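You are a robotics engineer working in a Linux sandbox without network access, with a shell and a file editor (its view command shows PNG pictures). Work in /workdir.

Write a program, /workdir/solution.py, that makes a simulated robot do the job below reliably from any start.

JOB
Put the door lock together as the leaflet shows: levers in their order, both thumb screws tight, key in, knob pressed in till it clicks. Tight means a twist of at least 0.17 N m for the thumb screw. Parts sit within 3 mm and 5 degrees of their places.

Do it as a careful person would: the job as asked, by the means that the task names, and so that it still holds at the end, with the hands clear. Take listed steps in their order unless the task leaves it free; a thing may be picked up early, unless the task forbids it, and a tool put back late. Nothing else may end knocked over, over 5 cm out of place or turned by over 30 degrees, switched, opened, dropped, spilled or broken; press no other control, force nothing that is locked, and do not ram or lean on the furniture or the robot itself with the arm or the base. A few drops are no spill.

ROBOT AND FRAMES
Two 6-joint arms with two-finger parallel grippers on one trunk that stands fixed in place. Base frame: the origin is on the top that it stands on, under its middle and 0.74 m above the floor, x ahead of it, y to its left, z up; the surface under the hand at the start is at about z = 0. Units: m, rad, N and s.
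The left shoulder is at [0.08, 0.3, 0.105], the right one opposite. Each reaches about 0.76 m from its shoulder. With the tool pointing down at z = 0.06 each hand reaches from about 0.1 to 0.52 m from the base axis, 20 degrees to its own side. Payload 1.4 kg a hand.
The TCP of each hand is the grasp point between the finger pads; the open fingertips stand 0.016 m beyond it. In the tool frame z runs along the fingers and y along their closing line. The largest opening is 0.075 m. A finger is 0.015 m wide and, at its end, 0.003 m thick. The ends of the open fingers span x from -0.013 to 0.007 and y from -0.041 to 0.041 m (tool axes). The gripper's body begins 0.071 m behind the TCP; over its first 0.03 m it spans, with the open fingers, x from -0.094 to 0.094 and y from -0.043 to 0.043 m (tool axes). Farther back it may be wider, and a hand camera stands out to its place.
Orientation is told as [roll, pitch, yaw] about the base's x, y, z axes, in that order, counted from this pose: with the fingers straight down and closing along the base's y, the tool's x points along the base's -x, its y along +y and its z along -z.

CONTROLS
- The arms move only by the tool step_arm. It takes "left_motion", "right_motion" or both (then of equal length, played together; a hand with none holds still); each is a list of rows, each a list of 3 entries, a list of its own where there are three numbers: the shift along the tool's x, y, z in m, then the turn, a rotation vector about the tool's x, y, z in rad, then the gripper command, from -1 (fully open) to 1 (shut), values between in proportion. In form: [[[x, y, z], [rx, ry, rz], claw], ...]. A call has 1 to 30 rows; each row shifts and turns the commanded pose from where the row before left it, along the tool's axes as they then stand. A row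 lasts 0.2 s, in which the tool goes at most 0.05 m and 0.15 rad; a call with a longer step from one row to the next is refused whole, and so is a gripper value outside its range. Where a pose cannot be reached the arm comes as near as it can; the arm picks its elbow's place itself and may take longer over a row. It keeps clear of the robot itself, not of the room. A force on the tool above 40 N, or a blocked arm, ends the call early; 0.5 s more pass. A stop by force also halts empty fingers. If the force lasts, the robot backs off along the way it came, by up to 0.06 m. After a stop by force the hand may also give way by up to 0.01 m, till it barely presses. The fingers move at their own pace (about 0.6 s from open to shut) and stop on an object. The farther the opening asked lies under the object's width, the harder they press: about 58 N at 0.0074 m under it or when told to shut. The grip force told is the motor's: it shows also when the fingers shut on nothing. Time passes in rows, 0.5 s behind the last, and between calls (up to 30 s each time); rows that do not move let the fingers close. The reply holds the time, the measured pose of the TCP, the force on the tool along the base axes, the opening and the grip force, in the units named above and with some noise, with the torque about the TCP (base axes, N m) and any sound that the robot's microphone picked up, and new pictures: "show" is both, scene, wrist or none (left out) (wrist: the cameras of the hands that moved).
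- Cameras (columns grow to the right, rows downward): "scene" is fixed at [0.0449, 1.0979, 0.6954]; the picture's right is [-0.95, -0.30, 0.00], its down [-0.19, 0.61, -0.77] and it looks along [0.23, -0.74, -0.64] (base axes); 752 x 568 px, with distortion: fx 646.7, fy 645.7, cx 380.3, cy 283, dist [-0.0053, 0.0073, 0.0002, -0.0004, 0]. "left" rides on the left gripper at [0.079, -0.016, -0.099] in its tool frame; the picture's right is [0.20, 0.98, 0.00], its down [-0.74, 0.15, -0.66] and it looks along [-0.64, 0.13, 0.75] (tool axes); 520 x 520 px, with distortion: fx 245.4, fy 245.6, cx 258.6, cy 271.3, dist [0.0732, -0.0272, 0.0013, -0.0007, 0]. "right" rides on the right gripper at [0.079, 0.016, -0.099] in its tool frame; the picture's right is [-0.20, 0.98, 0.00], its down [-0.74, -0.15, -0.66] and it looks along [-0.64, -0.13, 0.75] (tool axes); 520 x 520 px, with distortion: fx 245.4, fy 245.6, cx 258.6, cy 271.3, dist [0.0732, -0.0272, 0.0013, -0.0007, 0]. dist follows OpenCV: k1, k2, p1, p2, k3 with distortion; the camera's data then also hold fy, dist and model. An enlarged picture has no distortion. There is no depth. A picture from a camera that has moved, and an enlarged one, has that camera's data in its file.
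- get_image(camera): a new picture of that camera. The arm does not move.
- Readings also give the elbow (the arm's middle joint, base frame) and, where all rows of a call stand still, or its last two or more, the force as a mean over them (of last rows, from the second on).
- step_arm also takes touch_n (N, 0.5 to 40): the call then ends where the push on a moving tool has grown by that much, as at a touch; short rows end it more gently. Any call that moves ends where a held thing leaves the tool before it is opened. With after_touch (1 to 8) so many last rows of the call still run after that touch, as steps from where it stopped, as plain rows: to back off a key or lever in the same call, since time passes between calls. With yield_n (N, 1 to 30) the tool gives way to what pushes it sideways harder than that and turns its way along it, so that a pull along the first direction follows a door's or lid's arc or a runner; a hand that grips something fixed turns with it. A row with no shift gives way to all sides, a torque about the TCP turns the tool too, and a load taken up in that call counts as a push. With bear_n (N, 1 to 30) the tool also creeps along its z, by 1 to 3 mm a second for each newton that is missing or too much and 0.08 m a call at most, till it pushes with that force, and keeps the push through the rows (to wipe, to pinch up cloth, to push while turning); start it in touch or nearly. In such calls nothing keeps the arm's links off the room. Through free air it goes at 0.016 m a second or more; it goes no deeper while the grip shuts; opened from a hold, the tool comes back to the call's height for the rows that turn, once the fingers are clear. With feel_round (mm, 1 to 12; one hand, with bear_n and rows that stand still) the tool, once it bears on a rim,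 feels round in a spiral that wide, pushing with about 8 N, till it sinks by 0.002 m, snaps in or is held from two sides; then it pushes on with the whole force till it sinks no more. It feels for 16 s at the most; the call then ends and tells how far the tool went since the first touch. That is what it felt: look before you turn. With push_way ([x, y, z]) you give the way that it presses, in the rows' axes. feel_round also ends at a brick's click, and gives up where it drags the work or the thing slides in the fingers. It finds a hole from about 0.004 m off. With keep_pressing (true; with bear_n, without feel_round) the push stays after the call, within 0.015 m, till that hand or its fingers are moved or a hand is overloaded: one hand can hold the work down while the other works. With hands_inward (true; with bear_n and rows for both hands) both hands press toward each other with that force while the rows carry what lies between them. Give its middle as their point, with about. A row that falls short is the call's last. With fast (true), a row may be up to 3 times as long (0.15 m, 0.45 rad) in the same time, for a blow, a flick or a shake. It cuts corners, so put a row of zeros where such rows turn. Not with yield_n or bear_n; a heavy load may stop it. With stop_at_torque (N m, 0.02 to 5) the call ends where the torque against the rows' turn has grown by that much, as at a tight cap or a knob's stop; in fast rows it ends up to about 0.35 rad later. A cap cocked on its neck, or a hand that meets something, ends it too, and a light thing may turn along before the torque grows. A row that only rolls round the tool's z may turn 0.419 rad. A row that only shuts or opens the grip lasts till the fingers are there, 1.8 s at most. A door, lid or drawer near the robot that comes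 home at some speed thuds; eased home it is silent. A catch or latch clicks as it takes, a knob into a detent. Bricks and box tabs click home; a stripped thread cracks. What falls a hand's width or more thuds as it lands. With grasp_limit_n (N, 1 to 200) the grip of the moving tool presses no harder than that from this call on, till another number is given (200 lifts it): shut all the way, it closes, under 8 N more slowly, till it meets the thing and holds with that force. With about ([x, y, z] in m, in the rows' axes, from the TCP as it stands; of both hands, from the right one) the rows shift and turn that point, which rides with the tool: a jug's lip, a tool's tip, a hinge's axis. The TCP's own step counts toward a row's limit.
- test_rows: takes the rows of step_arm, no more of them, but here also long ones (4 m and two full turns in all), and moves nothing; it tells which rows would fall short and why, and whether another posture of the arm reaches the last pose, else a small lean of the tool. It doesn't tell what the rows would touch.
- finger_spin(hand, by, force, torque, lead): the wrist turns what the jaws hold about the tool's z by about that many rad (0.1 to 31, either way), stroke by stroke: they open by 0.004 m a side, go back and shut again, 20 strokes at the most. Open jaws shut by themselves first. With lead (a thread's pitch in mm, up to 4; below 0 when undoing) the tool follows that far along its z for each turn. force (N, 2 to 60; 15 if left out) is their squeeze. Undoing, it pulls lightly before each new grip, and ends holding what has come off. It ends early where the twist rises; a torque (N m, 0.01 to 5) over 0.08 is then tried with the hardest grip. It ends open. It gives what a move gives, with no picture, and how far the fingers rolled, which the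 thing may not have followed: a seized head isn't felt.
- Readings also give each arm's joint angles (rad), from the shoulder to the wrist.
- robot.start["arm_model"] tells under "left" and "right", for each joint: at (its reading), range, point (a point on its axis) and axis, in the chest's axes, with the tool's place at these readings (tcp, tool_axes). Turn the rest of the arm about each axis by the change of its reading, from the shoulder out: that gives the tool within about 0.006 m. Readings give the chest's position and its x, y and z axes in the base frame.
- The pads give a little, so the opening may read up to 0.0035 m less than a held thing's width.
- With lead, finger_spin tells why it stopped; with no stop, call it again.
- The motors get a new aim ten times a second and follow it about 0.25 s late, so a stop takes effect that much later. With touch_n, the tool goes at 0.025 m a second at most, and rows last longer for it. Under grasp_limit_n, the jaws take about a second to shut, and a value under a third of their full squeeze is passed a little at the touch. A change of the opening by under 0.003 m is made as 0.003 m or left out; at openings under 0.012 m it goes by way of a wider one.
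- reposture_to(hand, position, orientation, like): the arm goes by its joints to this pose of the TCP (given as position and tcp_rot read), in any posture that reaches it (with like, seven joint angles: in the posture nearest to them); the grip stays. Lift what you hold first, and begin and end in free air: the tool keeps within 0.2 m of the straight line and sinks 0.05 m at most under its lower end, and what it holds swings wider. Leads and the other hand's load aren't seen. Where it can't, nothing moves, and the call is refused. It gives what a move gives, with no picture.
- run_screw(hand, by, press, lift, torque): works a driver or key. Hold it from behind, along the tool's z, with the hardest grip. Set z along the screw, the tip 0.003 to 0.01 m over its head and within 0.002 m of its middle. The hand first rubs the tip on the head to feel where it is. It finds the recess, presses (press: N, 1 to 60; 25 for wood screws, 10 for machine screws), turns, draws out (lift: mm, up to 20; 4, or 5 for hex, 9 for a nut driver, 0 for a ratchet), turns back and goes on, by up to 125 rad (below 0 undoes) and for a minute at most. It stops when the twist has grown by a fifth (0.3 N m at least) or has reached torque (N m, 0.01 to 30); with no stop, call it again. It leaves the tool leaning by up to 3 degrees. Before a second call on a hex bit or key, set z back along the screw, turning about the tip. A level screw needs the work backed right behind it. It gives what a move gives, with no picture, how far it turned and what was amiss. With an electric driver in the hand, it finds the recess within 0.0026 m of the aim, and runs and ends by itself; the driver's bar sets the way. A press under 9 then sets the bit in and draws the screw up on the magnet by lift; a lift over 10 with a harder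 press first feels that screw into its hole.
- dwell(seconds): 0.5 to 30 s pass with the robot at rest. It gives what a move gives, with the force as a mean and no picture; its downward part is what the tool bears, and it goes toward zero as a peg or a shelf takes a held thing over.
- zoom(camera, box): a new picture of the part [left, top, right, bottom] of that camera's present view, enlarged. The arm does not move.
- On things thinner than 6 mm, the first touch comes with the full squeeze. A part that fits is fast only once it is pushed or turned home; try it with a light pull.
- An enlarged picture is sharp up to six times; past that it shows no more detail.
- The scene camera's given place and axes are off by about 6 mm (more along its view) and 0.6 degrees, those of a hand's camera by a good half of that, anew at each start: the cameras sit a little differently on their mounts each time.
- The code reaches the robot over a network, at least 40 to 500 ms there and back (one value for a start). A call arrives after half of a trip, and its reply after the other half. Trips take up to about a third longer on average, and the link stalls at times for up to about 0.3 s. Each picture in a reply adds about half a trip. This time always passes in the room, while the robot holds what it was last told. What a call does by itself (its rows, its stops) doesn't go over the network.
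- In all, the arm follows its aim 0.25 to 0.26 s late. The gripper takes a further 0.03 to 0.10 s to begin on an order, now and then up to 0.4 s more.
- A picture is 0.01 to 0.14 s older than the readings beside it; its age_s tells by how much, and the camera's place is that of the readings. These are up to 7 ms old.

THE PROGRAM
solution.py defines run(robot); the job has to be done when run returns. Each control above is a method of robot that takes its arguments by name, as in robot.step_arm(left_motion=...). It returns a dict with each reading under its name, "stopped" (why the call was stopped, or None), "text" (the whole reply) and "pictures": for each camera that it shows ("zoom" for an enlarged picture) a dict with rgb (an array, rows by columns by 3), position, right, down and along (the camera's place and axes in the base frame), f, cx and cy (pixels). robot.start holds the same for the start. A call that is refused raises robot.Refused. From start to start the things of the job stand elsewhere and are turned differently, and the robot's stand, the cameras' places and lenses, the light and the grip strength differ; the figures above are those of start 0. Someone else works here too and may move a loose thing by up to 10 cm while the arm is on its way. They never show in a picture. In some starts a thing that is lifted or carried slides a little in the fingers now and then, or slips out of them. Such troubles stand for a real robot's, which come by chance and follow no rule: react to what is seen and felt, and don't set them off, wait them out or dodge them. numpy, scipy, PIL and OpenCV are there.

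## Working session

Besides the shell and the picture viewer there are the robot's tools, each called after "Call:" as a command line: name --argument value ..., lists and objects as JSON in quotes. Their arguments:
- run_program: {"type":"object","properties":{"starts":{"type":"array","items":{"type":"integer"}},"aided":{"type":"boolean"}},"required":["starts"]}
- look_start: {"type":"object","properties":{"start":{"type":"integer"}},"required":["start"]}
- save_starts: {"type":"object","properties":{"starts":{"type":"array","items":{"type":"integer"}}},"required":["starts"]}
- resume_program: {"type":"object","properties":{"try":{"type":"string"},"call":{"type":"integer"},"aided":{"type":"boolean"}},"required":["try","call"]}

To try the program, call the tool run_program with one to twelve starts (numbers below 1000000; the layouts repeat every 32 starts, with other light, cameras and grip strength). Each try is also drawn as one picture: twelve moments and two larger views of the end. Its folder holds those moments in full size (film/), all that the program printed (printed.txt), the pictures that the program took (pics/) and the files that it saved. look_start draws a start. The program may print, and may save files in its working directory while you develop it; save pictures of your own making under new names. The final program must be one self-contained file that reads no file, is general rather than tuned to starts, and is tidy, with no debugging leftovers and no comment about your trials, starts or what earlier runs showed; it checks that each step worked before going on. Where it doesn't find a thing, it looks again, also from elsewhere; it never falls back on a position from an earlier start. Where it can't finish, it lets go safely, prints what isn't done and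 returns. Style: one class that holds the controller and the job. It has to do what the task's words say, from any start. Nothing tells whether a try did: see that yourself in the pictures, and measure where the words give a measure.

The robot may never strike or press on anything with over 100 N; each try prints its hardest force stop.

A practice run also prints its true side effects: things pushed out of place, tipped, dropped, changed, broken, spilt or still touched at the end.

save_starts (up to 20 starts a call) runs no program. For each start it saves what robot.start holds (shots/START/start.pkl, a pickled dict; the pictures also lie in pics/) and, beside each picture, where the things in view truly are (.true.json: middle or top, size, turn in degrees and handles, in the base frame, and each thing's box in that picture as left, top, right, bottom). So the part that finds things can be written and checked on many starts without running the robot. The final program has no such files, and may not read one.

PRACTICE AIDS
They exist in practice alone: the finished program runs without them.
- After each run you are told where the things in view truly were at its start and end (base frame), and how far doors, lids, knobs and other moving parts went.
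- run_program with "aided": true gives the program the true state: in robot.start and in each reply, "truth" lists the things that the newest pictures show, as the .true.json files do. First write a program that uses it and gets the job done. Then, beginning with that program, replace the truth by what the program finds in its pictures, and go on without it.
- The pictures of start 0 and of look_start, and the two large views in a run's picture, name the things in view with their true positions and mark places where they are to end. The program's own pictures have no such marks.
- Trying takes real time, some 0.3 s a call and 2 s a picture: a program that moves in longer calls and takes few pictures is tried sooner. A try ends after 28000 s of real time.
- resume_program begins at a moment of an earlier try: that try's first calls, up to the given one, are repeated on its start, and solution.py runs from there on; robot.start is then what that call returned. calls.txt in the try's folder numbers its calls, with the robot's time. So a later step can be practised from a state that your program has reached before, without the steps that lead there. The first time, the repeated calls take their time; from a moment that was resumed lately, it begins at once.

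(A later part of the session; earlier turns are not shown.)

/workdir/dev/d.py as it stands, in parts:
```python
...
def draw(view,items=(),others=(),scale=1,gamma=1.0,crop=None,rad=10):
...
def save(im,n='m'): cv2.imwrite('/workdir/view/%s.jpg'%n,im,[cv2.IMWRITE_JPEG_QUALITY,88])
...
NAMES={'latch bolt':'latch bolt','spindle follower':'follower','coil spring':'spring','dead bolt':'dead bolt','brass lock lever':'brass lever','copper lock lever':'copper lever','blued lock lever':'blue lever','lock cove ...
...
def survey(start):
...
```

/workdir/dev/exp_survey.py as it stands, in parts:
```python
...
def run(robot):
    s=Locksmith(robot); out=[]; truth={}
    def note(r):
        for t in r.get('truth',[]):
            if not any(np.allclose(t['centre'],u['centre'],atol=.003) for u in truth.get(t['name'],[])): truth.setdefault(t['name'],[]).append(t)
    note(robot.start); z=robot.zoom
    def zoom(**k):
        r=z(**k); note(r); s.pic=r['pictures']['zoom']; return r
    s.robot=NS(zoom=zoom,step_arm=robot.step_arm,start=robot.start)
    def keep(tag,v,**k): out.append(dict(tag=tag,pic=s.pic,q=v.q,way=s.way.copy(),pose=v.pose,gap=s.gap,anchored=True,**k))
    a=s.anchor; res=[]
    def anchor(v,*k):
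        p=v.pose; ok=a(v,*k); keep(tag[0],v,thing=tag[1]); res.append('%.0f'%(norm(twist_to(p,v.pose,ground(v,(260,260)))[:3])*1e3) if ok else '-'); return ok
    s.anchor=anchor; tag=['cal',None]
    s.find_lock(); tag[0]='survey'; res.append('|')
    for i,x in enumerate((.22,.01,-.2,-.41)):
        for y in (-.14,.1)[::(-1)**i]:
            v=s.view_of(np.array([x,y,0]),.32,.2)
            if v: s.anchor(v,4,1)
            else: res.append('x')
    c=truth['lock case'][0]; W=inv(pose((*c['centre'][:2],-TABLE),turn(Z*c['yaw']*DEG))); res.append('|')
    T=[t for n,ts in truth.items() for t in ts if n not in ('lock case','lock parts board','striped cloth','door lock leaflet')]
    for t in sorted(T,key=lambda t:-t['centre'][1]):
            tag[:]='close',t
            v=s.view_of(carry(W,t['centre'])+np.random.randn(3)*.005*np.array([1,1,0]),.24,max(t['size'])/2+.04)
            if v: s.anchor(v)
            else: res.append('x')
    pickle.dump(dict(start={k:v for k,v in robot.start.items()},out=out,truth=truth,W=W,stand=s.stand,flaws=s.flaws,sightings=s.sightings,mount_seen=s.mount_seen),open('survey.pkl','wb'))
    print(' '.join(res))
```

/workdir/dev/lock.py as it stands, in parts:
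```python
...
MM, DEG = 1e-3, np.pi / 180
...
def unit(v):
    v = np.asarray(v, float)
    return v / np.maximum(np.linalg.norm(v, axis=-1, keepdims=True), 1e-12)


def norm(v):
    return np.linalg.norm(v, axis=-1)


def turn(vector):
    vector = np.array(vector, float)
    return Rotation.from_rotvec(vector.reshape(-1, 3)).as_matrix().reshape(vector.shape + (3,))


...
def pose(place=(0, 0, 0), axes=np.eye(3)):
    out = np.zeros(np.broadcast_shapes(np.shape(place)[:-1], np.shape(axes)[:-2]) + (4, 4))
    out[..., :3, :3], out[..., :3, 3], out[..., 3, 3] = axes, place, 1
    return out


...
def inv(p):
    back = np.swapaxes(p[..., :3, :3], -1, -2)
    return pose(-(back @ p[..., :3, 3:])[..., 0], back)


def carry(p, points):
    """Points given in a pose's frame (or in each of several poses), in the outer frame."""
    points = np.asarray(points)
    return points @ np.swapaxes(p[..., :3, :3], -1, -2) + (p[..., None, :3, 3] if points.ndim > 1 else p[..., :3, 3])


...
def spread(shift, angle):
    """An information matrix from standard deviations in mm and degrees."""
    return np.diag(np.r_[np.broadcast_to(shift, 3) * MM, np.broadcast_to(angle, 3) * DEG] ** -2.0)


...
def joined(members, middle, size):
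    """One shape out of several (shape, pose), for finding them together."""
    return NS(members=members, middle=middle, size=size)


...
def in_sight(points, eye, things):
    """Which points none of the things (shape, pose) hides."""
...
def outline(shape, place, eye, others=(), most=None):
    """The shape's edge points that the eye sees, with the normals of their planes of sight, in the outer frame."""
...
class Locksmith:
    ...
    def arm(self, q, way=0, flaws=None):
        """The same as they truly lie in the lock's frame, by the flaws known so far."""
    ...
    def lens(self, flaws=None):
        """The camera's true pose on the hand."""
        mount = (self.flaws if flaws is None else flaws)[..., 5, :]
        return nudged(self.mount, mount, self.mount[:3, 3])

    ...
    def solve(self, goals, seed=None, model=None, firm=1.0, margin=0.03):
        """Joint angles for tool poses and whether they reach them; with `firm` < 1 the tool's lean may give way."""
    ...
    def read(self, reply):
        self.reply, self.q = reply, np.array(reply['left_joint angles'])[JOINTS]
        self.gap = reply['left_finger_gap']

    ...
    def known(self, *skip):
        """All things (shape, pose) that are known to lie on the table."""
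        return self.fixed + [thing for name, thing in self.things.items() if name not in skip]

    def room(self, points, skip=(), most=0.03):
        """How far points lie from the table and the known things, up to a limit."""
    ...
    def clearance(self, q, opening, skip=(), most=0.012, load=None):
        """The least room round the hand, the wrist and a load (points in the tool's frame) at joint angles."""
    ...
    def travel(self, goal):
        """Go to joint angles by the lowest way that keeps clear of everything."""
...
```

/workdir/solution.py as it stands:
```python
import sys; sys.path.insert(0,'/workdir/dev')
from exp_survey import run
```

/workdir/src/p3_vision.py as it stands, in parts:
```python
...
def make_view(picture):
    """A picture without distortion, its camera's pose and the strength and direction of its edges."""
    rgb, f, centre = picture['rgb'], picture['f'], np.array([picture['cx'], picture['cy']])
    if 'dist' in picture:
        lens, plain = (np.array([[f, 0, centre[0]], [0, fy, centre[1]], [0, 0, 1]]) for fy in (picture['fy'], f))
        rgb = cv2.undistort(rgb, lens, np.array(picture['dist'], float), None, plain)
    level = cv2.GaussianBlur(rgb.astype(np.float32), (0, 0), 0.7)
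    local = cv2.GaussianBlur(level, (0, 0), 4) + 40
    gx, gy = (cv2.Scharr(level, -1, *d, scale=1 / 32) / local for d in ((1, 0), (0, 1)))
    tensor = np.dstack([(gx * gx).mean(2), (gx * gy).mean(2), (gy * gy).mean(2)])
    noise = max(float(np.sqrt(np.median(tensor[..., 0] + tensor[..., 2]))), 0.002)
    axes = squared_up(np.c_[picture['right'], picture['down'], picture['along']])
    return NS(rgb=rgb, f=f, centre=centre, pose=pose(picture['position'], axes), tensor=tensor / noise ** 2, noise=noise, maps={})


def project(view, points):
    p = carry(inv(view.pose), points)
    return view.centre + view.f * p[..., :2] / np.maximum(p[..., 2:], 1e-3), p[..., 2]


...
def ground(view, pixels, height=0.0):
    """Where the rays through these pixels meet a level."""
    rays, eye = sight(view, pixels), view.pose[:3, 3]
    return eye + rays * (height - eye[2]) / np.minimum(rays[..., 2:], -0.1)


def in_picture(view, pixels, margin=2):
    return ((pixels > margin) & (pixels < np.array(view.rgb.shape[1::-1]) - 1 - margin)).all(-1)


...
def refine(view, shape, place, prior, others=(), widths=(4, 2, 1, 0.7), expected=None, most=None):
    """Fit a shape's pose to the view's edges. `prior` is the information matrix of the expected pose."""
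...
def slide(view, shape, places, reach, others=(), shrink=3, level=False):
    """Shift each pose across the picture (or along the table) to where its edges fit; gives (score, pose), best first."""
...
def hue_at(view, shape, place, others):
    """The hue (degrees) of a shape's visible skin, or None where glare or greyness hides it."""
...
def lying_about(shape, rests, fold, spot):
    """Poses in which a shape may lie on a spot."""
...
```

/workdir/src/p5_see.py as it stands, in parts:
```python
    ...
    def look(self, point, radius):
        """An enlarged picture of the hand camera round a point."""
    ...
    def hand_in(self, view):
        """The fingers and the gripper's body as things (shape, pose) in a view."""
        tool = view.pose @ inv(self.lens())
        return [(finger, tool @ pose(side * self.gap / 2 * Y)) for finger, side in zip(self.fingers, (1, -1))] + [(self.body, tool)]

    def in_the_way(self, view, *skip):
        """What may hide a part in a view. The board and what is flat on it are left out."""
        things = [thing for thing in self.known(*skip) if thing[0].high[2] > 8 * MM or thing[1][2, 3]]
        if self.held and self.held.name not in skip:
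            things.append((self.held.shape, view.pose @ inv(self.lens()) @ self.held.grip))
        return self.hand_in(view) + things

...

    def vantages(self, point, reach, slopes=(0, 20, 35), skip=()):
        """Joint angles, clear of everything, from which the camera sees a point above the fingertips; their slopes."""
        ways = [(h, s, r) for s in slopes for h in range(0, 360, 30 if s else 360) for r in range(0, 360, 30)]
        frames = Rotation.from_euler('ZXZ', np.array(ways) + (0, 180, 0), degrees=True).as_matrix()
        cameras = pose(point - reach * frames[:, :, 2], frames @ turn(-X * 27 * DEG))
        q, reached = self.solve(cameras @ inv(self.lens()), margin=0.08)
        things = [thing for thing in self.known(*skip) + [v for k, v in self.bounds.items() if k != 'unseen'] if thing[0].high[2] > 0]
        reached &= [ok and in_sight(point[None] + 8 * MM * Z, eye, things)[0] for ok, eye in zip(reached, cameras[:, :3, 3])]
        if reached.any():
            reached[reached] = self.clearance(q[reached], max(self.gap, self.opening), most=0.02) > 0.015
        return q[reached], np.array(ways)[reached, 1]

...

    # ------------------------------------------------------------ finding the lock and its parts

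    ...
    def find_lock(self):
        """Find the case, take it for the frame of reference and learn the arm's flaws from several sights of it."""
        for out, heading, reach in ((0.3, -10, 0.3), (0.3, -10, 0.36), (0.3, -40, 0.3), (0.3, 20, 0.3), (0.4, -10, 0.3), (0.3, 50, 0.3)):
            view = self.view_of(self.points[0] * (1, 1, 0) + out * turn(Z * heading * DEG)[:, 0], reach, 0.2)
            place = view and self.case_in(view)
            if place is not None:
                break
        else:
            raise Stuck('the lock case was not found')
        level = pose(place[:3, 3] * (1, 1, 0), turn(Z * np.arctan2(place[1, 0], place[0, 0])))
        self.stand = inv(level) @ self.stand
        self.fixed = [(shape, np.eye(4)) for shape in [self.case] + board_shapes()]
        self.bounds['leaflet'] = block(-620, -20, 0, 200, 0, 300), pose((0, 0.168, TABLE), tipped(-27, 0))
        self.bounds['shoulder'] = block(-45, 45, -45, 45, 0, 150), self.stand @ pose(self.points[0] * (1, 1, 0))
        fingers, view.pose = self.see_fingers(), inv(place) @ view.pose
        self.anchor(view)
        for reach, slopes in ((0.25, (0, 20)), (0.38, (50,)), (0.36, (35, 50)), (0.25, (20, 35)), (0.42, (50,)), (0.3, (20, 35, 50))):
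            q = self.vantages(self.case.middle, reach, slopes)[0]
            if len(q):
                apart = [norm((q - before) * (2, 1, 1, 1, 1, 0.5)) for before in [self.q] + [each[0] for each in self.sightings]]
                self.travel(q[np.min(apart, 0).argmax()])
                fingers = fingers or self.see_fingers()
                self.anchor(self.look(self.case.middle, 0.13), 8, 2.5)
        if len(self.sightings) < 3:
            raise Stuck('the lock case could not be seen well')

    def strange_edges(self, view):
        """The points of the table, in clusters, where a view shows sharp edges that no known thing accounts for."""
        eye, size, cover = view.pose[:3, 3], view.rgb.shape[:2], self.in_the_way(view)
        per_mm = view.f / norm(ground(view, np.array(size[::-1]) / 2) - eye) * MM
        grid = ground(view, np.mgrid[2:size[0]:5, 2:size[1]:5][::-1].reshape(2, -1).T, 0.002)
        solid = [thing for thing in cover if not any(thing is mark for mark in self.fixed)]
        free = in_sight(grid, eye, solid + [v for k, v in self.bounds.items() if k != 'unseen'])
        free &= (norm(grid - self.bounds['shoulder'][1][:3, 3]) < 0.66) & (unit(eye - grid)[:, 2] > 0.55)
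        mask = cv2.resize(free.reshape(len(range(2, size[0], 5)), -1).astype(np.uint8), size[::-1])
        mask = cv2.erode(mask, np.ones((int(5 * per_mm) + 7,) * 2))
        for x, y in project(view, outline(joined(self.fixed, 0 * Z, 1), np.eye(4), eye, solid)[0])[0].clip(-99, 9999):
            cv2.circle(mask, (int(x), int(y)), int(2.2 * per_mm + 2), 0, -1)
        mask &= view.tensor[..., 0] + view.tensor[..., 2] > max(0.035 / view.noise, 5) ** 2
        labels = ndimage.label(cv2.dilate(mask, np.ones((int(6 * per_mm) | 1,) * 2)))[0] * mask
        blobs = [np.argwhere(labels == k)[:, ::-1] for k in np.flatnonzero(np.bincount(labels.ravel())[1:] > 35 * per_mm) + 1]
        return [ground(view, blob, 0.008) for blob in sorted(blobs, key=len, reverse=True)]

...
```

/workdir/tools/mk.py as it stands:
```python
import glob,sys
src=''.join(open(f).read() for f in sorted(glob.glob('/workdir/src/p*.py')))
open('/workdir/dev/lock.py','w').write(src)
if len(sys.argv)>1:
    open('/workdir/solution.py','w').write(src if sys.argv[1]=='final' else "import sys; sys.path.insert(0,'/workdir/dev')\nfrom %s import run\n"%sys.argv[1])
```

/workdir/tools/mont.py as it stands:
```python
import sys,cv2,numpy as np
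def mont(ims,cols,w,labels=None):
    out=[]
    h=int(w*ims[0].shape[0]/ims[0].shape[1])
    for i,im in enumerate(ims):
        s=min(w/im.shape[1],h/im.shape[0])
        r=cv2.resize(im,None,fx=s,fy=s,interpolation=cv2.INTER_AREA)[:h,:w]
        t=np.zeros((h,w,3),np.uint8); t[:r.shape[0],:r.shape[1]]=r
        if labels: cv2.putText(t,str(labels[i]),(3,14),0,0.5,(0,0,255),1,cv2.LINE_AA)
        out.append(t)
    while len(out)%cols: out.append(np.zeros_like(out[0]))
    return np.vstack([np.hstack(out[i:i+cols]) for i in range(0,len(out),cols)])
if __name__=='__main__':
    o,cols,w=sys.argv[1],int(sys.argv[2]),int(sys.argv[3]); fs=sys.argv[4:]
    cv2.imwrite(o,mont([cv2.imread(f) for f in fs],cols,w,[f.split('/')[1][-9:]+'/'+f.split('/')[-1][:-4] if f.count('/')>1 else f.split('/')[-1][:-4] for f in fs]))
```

```bash
cd /workdir && python - <<'E'
p=open('src/p3_vision.py').read()
p=p.replace('''    return NS(rgb=rgb, f=f, centre=centre, pose=pose(picture['position'], axes), tensor=tensor / noise ** 2, noise=noise, maps={})
''','''    return NS(rgb=rgb, f=f, centre=centre, pose=pose(picture['position'], axes), tensor=tensor / noise ** 2, noise=noise,
              mask=np.pad(np.ones(np.array(rgb.shape[:2]) - 6, np.uint8), 3), maps={})


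def altered(view, **changes):
    return NS(**{**vars(view), 'maps': {}, **changes})
''')
p=p.replace('''def in_picture(view, pixels, margin=2):
    return ((pixels > margin) & (pixels < np.array(view.rgb.shape[1::-1]) - 1 - margin)).all(-1)
''','''def in_picture(view, pixels):
    x, y = np.clip(np.round(pixels), 0, np.array(view.mask.shape[::-1]) - 1).astype(int).T
    return view.mask[y, x] > 0
''')
open('src/p3_vision.py','w').write(p)
p=open('src/p5_see.py').read()
p=p[:p.index('    def strange_edges')]+'''    def remainder(self, view, *skip):
        """A view with all blanked out that the hand and the known things account for."""
        eye, size = view.pose[:3, 3], view.rgb.shape[:2]
        per_mm = view.f / norm(ground(view, np.array(size[::-1]) / 2) - eye) * MM
        grid = ground(view, np.mgrid[1:size[0]:4, 1:size[1]:4][::-1].reshape(2, -1).T, 0.002)
        solid = [thing for thing in self.in_the_way(view, *skip) if not any(thing is mark for mark in self.fixed)]
        free = in_sight(grid, eye, solid + [v for k, v in self.bounds.items() if k != 'unseen'])
        free &= (norm(grid - self.bounds['shoulder'][1][:3, 3]) < 0.66) & (unit(eye - grid)[:, 2] > 0.45)
        mask = cv2.resize(free.reshape(len(range(1, size[0], 4)), -1).astype(np.uint8), size[::-1])
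        mask = cv2.erode(mask, np.ones((int(3 * per_mm) + 5,) * 2)) & view.mask
        for x, y in project(view, outline(joined(self.fixed, 0 * Z, 1), np.eye(4), eye, solid)[0])[0].clip(-99, 9999):
            cv2.circle(mask, (int(x), int(y)), int(1.8 * per_mm + 2), 0, -1)
        return altered(view, mask=mask, tensor=view.tensor * mask[..., None], per_mm=per_mm)

    @staticmethod
    def clusters(view):
        """The pixels of each cluster of sharp edges in a remainder that is more than a line, largest first."""
        energy = view.tensor[..., 0] + view.tensor[..., 2]
        strong = (energy > max(0.035 / view.noise, 5) ** 2).astype(np.uint8)
        labels = ndimage.label(cv2.dilate(strong, np.ones((int(6 * view.per_mm) | 1,) * 2)))[0] * strong
        blobs = []
        for label in np.flatnonzero(np.bincount(labels.ravel())[1:] > 50 * view.per_mm) + 1:
            xx, xy, yy = (view.tensor[labels == label] / energy[labels == label, None]).mean(0)
            blob = np.argwhere(labels == label)[:, ::-1].astype(np.float32)
            if min(cv2.minAreaRect(blob)[1]) > 6 * view.per_mm and np.hypot(xx - yy, 2 * xy) < 0.85:
                blobs.append(blob)
        return sorted(blobs, key=len, reverse=True)

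    def identify(self, view, blob, names):
        """Fits of parts to a cluster of edges in a remainder, the best first."""
        points, hull = ground(view, blob, 0.008), cv2.convexHull(blob)
        spot, span, fits = (points.min(0) + points.max(0)) / 2 * (1, 1, 0), norm(np.ptp(points, axis=0)), []
        spot[2] = 0.012 - self.room(spot[None] + 0.012 * Z, names)[0] + 2 * MM
        others, shrink = self.in_the_way(view, *names), int(np.clip(2.6 * view.per_mm, 3, 8))
        for name in names:
            part = self.parts[name]
            if span < 0.4 * part.shape.size:
                continue
            reach = min(abs(span - 0.9 * part.shape.size) / 2 + 0.012, 0.07)
            for rank, guesses in enumerate(lying_about(part.shape, part.rests, part.fold, spot)):
                for _, place in slide(view, part.shape, guesses, reach, others, shrink, level=True)[:2 + (rank == 0)]:
                    fit = refine(view, part.shape, place, spread((10, 10, 5), (7, 7, 10)), others, shrink * np.array([1.3, 0.8, 0.5, 0.3, 0.2]))
                    shadow = cv2.convexHull(project(view, carry(fit.pose, part.shape.skin))[0].astype(np.float32))
                    both = cv2.intersectConvexConvex(hull, shadow)[0]
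                    fit.overlap = both / max(cv2.contourArea(hull) + cv2.contourArea(shadow) - both, 1)
                    fit.name, fit.rank, fit.merit = name, rank, fit.score * (fit.overlap * fit.share) ** 0.5
                    fits.append(fit)
        return sorted(fits, key=lambda each: -each.merit)
'''
open('src/p5_see.py','w').write(p)
E
python tools/mk.py; cat > tools/t_id.py <<'E'
import sys; sys.path.insert(0,'/workdir/dev')
from d import *
from multiprocessing import Pool
def one(st):
    D=survey(st); s=D.s; out=[]
    for v in D.views:
        if v.tag!='close': continue
        name=NAMES[v.thing['name']]; c=carry(D.W,v.thing['centre']); s.gap=v.gap; r=s.remainder(v); B=s.clusters(r)
        im=draw(v); cp=project(v,c)[0]
        if not B: out.append((st,name,'NOBLOB',im,None)); continue
        b=min(B,key=lambda b:norm(b-cp).min()/len(b)**.5+norm(b.mean(0)-cp)/len(b)**.5); t=time.time()
        F=s.identify(r,b,[n for n in s.parts if n!='second screw' and (n==name or 'lever' not in n or (n=='copper lever' and 'lever' not in name))])
        if not F: out.append((st,name,'NOFIT',im,None)); continue
        f=F[0]; sh=s.parts[f.name].shape; im=draw(v,[(sh,f.pose)],rad=16); d=(carry(f.pose,sh.middle)-c)*1e3
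        x,y=b.astype(int).T; im[y,x]=im[y,x]*.7+np.array([0,76,0])
        g=next((g for g in F if g.name!=f.name),f); tilt=np.degrees(np.arccos(f.pose[2,2])); dt=tilt-(v.thing['tilt'] if name!='spring' else 90)
        dy=(np.degrees(np.arctan2(f.pose[1,0],f.pose[0,0]))-(v.thing['yaw']+90)+180)%360-180
        good=f.name==name and norm(d[:2])<6 and abs(dt)<10 and (abs(dy)<6 or name in('spring','first screw','knob') or tilt>30)
        out.append((st,name,'ok' if good else 'BAD',im,(f.name,f.rank,round(f.merit,2),round(f.score,2),round(f.overlap,2),g.name,round(g.merit,2),d.round(),round(dt),round(dy)),f.merit,g.merit,d,hue_at(v,sh,f.pose,s.hand_in(v)),time.time()-t))
    return out
if __name__=='__main__':
    R=sum(Pool(2).map(one,[int(a) for a in sys.argv[1:]] or [0,1,3,4,6,10,13,17,20,30]),[])
    bad=[r for r in R if r[2]!='ok']
    for r in bad: print(r[:3],r[4])
    for n in NAMES.values():
        G=[r for r in R if r[1]==n and r[2]=='ok']
        if G: print(n,len(G),'merit',np.percentile([r[5] for r in G],(0,50)),'next',np.percentile([r[6] for r in G],(50,100)),'dz',np.percentile([r[7][2] for r in G],(0,50,100)).round(1),'hue',[r[8] and int(r[8]) for r in G],'t %.1f'%np.mean([r[9] for r in G]))
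    if bad: save(mont([r[3] for r in bad[:15]],5,320,['%d %s'%r[:2] for r in bad]))
E
OMP_NUM_THREADS=1 OPENBLAS_NUM_THREADS=1 python tools/t_id.py 2>&1 | sed 's/np.float64//g;s/array//g'
```

```text
(0, 'follower', 'BAD') ('follower', 2, (0.37), 0.46, 0.76, 'first screw', (0.22), ([-4., -4., 20.]), 67, -61)
(0, 'spring', 'BAD') ('spring', 1, (0.35), 0.58, 0.37, 'first screw', (0.2), ([-3.,  2., 21.]), -88, 33)
(0, 'dead bolt', 'BAD') ('dead bolt', 0, (0.57), 0.69, 0.7, 'copper lever', (0.33), ([-2., -3., 16.]), 11, 0)
(0, 'key', 'BAD') ('first screw', 3, (0.23), 0.33, 0.51, 'spring', (0.16), ([13., 16., -8.]), 54, 88)
(1, 'latch bolt', 'BAD') ('latch bolt', 0, (0.29), 0.36, 0.65, 'knob', (0.19), ([-1., -2., -1.]), -15, -1)
(3, 'dead bolt', 'BAD') ('dead bolt', 1, (0.64), 0.71, 0.82, 'copper lever', (0.35), ([ 0., -1., -9.]), 174, 0)
(3, 'spring', 'BAD') ('spring', 1, (0.26), 0.33, 0.61, 'first screw', (0.14), ([ 8., -4., 18.]), -80, 3)
(4, 'spring', 'BAD') ('dead bolt', 2, (0.17), 0.4, 0.28, 'copper lever', (0.15), ([-13.,  10.,   6.]), 5, 120)
(4, 'dead bolt', 'BAD') ('dead bolt', 1, (0.65), 0.77, 0.74, 'copper lever', (0.33), ([-0.,  1., -8.]), 175, 0)
(4, 'follower', 'BAD') ('spring', 0, (0.24), 0.42, 0.33, 'follower', (0.17), ([-13.,   1.,  13.]), -1, -51)
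(6, 'dead bolt', 'BAD') ('dead bolt', 1, (0.68), 0.77, 0.78, 'copper lever', (0.38), ([ 0., -2., -8.]), 174, 0)
(6, 'spring', 'BAD') ('spring', 1, (0.16), 0.26, 0.36, 'follower', (0.08), ([ 4., -2., 19.]), -88, -172)
(6, 'key', 'BAD') ('spring', 0, (0.18), 0.26, 0.63, 'follower', (0.09), ([-18.,  10., -16.]), 88, 169)
(10, 'dead bolt', 'BAD') ('dead bolt', 1, (0.65), 0.75, 0.77, 'copper lever', (0.34), ([ 1.,  1., -8.]), 175, 0)
(13, 'dead bolt', 'BAD') ('dead bolt', 1, (0.53), 0.83, 0.43, 'copper lever', (0.3), ([-2.,  1., -7.]), 172, 0)
(13, 'first screw', 'BAD') ('first screw', 1, (0.46), 0.49, 0.88, 'follower', (0.17), ([1., 1., 8.]), 179, 49)
(17, 'knob', 'BAD') ('dead bolt', 2, (0.25), 0.61, 0.26, 'knob', (0.24), ([  8., -22.,  17.]), -2, 4)
(17, 'dead bolt', 'BAD') ('dead bolt', 1, (0.73), 0.77, 0.89, 'copper lever', (0.39), ([ 3., -1., -8.]), 175, 0)
(17, 'spring', 'BAD') ('spring', 1, (0.33), 0.55, 0.36, 'first screw', (0.12), ([ 2., -5., 19.]), -88, -113)
(17, 'first screw', 'BAD') ('spring', 1, (0.13), 0.28, 0.34, 'first screw', (0.09), ([-11., -12.,  29.]), -42, -144)
(17, 'key', 'BAD') ('spring', 0, (0.27), 0.49, 0.37, 'first screw', (0.2), ([ 34.,  19., -21.]), 87, 22)
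(20, 'first screw', 'BAD') ('first screw', 3, (0.42), 0.46, 0.83, 'follower', (0.16), ([-3., -2.,  4.]), 20, 60)
(20, 'first screw', 'BAD') ('first screw', 3, (0.47), 0.52, 0.82, 'follower', (0.16), ([-3., -0.,  1.]), 13, -88)
(30, 'first screw', 'BAD') ('spring', 0, (0.17), 0.29, 0.36, 'first screw', (0.16), ([11.,  0., 21.]), -6, -94)
(30, 'dead bolt', 'BAD') ('dead bolt', 1, (0.67), 0.73, 0.83, 'copper lever', (0.38), ([-4., -0., -8.]), 175, 1)
(30, 'spring', 'BAD') ('spring', 1, (0.2), 0.32, 0.39, 'follower', (0.11), ([ 1.,  1., 22.]), -88, 160)
latch bolt 9 merit [0.44 0.58] next [0.26 0.28] dz [-2.  -1.2  0.8] hue [40, 40, 38, 40, 42, 40, 38, 42, 44] t 2.3
follower 7 merit [0.28 0.41] next [0.21 0.33] dz [-0.4  1.3  4. ] hue [36, 36, 28, 36, 32, 28, 26] t 1.6
spring 3 merit [0.07 0.22] next [0.14 0.16] dz [ 3.4  7.2 24.6] hue [38, None, 40] t 0.5
dead bolt 2 merit [0.36 0.44] next [0.25 0.3 ] dz [-0.7 -0.   0.6] hue [None, None] t 2.3
brass lever 8 merit [0.65 0.68] next [0.43 0.45] dz [-2.4 -1.7 -1.2] hue [None, None, None, None, None, None, None, None] t 2.3
copper lever 8 merit [0.62 0.65] next [0.38 0.43] dz [-2.6 -1.8 -1.2] hue [None, 26, 34, 28, None, 30, 24, 28] t 2.2
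blue lever 8 merit [0.69 0.72] next [0.37 0.39] dz [0.5 1.2 1.8] hue [None, 202, 202, None, None, 204, None, 208] t 2.3
cover 8 merit [0.51 0.61] next [0.16 0.19] dz [1.  2.  3.4] hue [38, 34, 36, 38, 38, 36, 34, 38] t 2.5
key 7 merit [0.18 0.34] next [0.23 0.4 ] dz [ 2.9  8.7 12.7] hue [32, 34, 30, 36, 32, 32, 34] t 1.2
first screw 15 merit [0.2  0.52] next [0.16 0.25] dz [-1.3 -0.  13.2] hue [38, 36, 38, 38, 50, 40, 36, 38, 36, 38, 40, 48, 40, 36, 42] t 0.8
knob 9 merit [0.26 0.31] next [0.15 0.19] dz [-1.3  3.9  8.2] hue [38, 44, 42, 36, 40, 42, 40, None, 42] t 2.2
```

View /workdir/view/m.jpg

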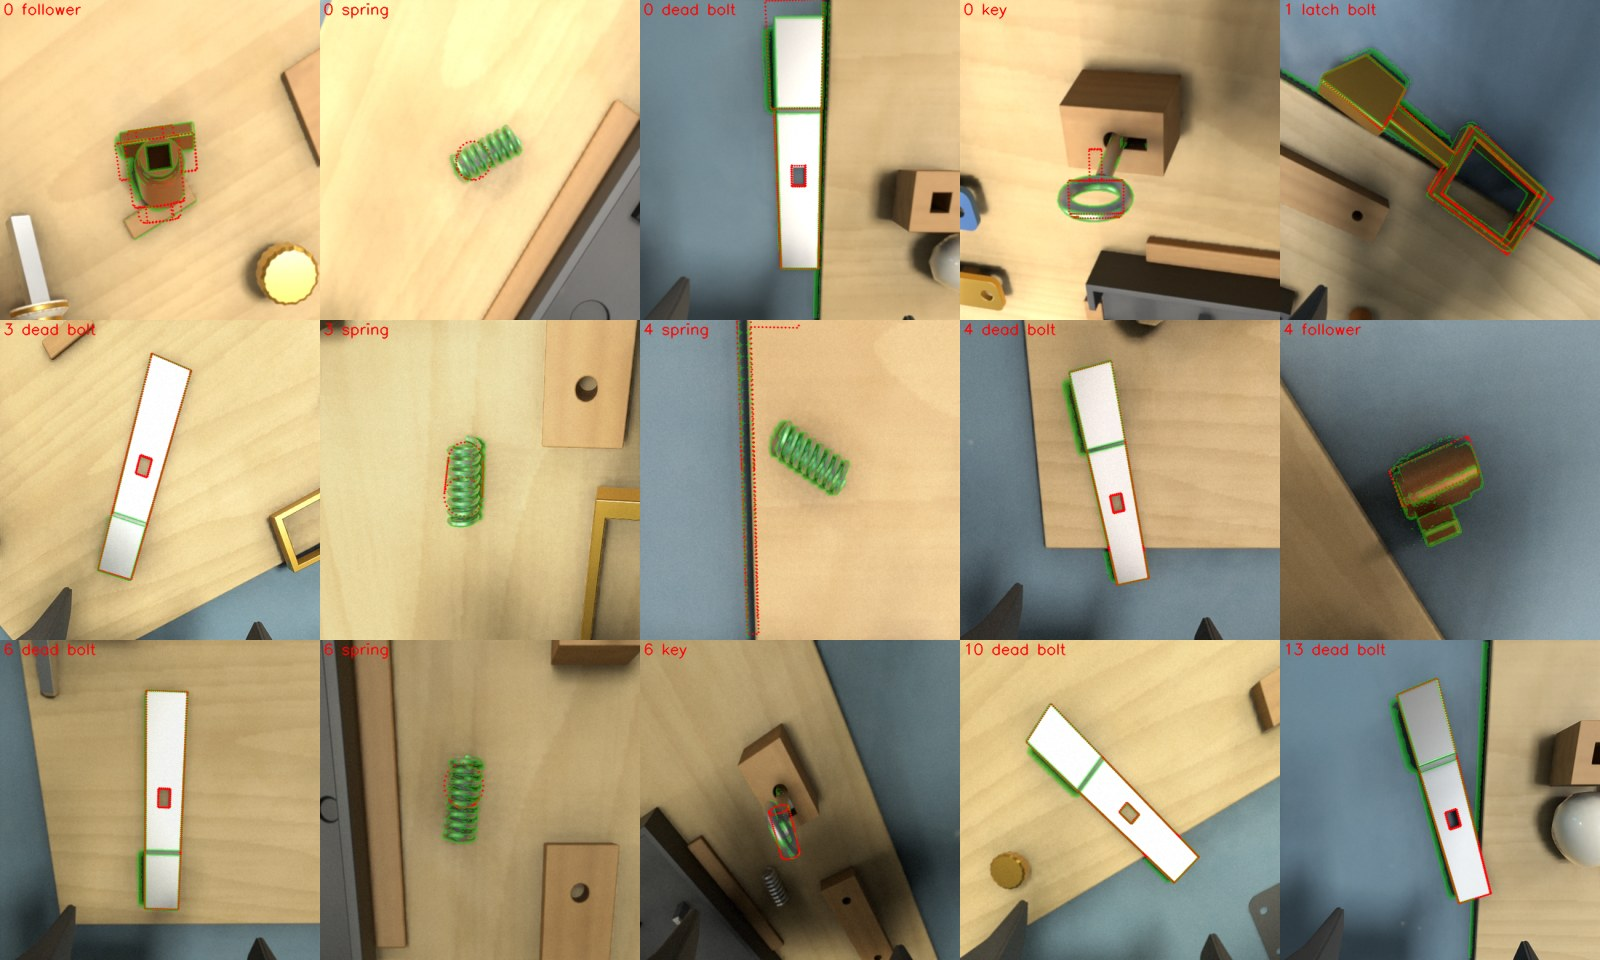

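```bash
cd /workdir && python - <<'E'
p=open('src/p5_see.py').read()
a=p.index('    def vantages'); b=p.index('    # ------------------------------------------------------------ finding the lock')
p=p[:a]+'''    def vantages(self, point, reach, slopes, skip=(), aim=(27, 0)):
        """Joint angles, clear of everything, from which the camera sees a point so far up and aside; their slopes."""
        ways = [(h, s, r) for s in slopes for h in range(0, 360, 30 if s else 360) for r in range(0, 360, 30)]
        frames = Rotation.from_euler('ZXZ', np.array(ways) + (0, 180, 0), degrees=True).as_matrix()
        cameras = pose(point - reach * frames[:, :, 2], frames @ turn(-np.array([*aim, 0]) * DEG))
        q, reached = self.solve(cameras @ inv(self.lens()), margin=0.08)
        things = [thing for thing in self.known(*skip) + [v for k, v in self.bounds.items() if k != 'unseen'] if thing[0].high[2] > 0]
        reached &= [ok and in_sight(point[None] + 8 * MM * Z, eye, things)[0] for ok, eye in zip(reached, cameras[:, :3, 3])]
        if reached.any():
            reached[reached] = self.clearance(q[reached], max(self.gap, self.opening), most=0.02) > 0.015
        return q[reached], np.array(ways)[reached, 1]

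    def view_of(self, point, reach, radius, slope=28, unlike=(), skip=()):
        """Move to where the camera sees a point at about this slope, from another side than before, and look."""
        best = np.inf, None
        for stretch, aim, extra in ((1, (27, 0), 0), (0.8, (27, 0), 0.7), (1.25, (27, 0), 0.7), (1, (20, 28), 1.5), (1, (20, -28), 1.5),
                                    (0.62, (27, 0), 2.5), (1.5, (27, 0), 2.5), (1.3, (15, 30), 2.5), (1.3, (15, -30), 2.5)):
            q, slopes = self.vantages(point, reach * stretch, (0, 15, 28, 40, 52), skip, aim) if best[0] > extra + 1.5 else ((), ())
            if len(q):
                cost = 0.6 * norm((q - self.q) * (1, 1, 1, 1, 1, 0.4)) + ((slopes - slope) / 18) ** 2 + extra
                ways = unit((self.arm(q)[0] @ self.lens())[:, :3, 3] - point)
                for before in unlike:
                    cost += 4 * np.exp(-(norm(ways - unit(before.pose[:3, 3] - point)) / 0.5) ** 2)
                best = min(best, (cost.min(), q[cost.argmin()]), key=lambda each: each[0])
        if best[1] is None:
            return None
        self.travel(best[1])
        return self.look(point, radius)

'''+p[b:]
p=p.replace("reach, 0.2)\n","reach, 0.2, 0)\n")
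open('src/p5_see.py','w').write(p)
p=open('dev/exp_survey.py').read()
p=p.replace(".32,.2)",".32,.2,0)")
p=p.replace('''            v=s.view_of(carry(W,t['centre'])+np.random.randn(3)*.005*np.array([1,1,0]),.24,max(t['size'])/2+.04)
            if v: s.anchor(v)
            else: res.append('x')
''','''            V=[]; c=carry(W,t['centre'])+np.random.randn(3)*.005*np.array([1,1,0])
            for k in range(2):
                v=s.view_of(c,.24,max(t['size'])/2+.04,unlike=V)
                if v: s.anchor(v); V.append(v); res.pop()
                else: res.append('x')
''')
open('dev/exp_survey.py','w').write(p)
E
python tools/mk.py exp_survey; python -c "import sys; sys.path.insert(0,'dev'); import exp_survey"
```

```text
(no output)
```

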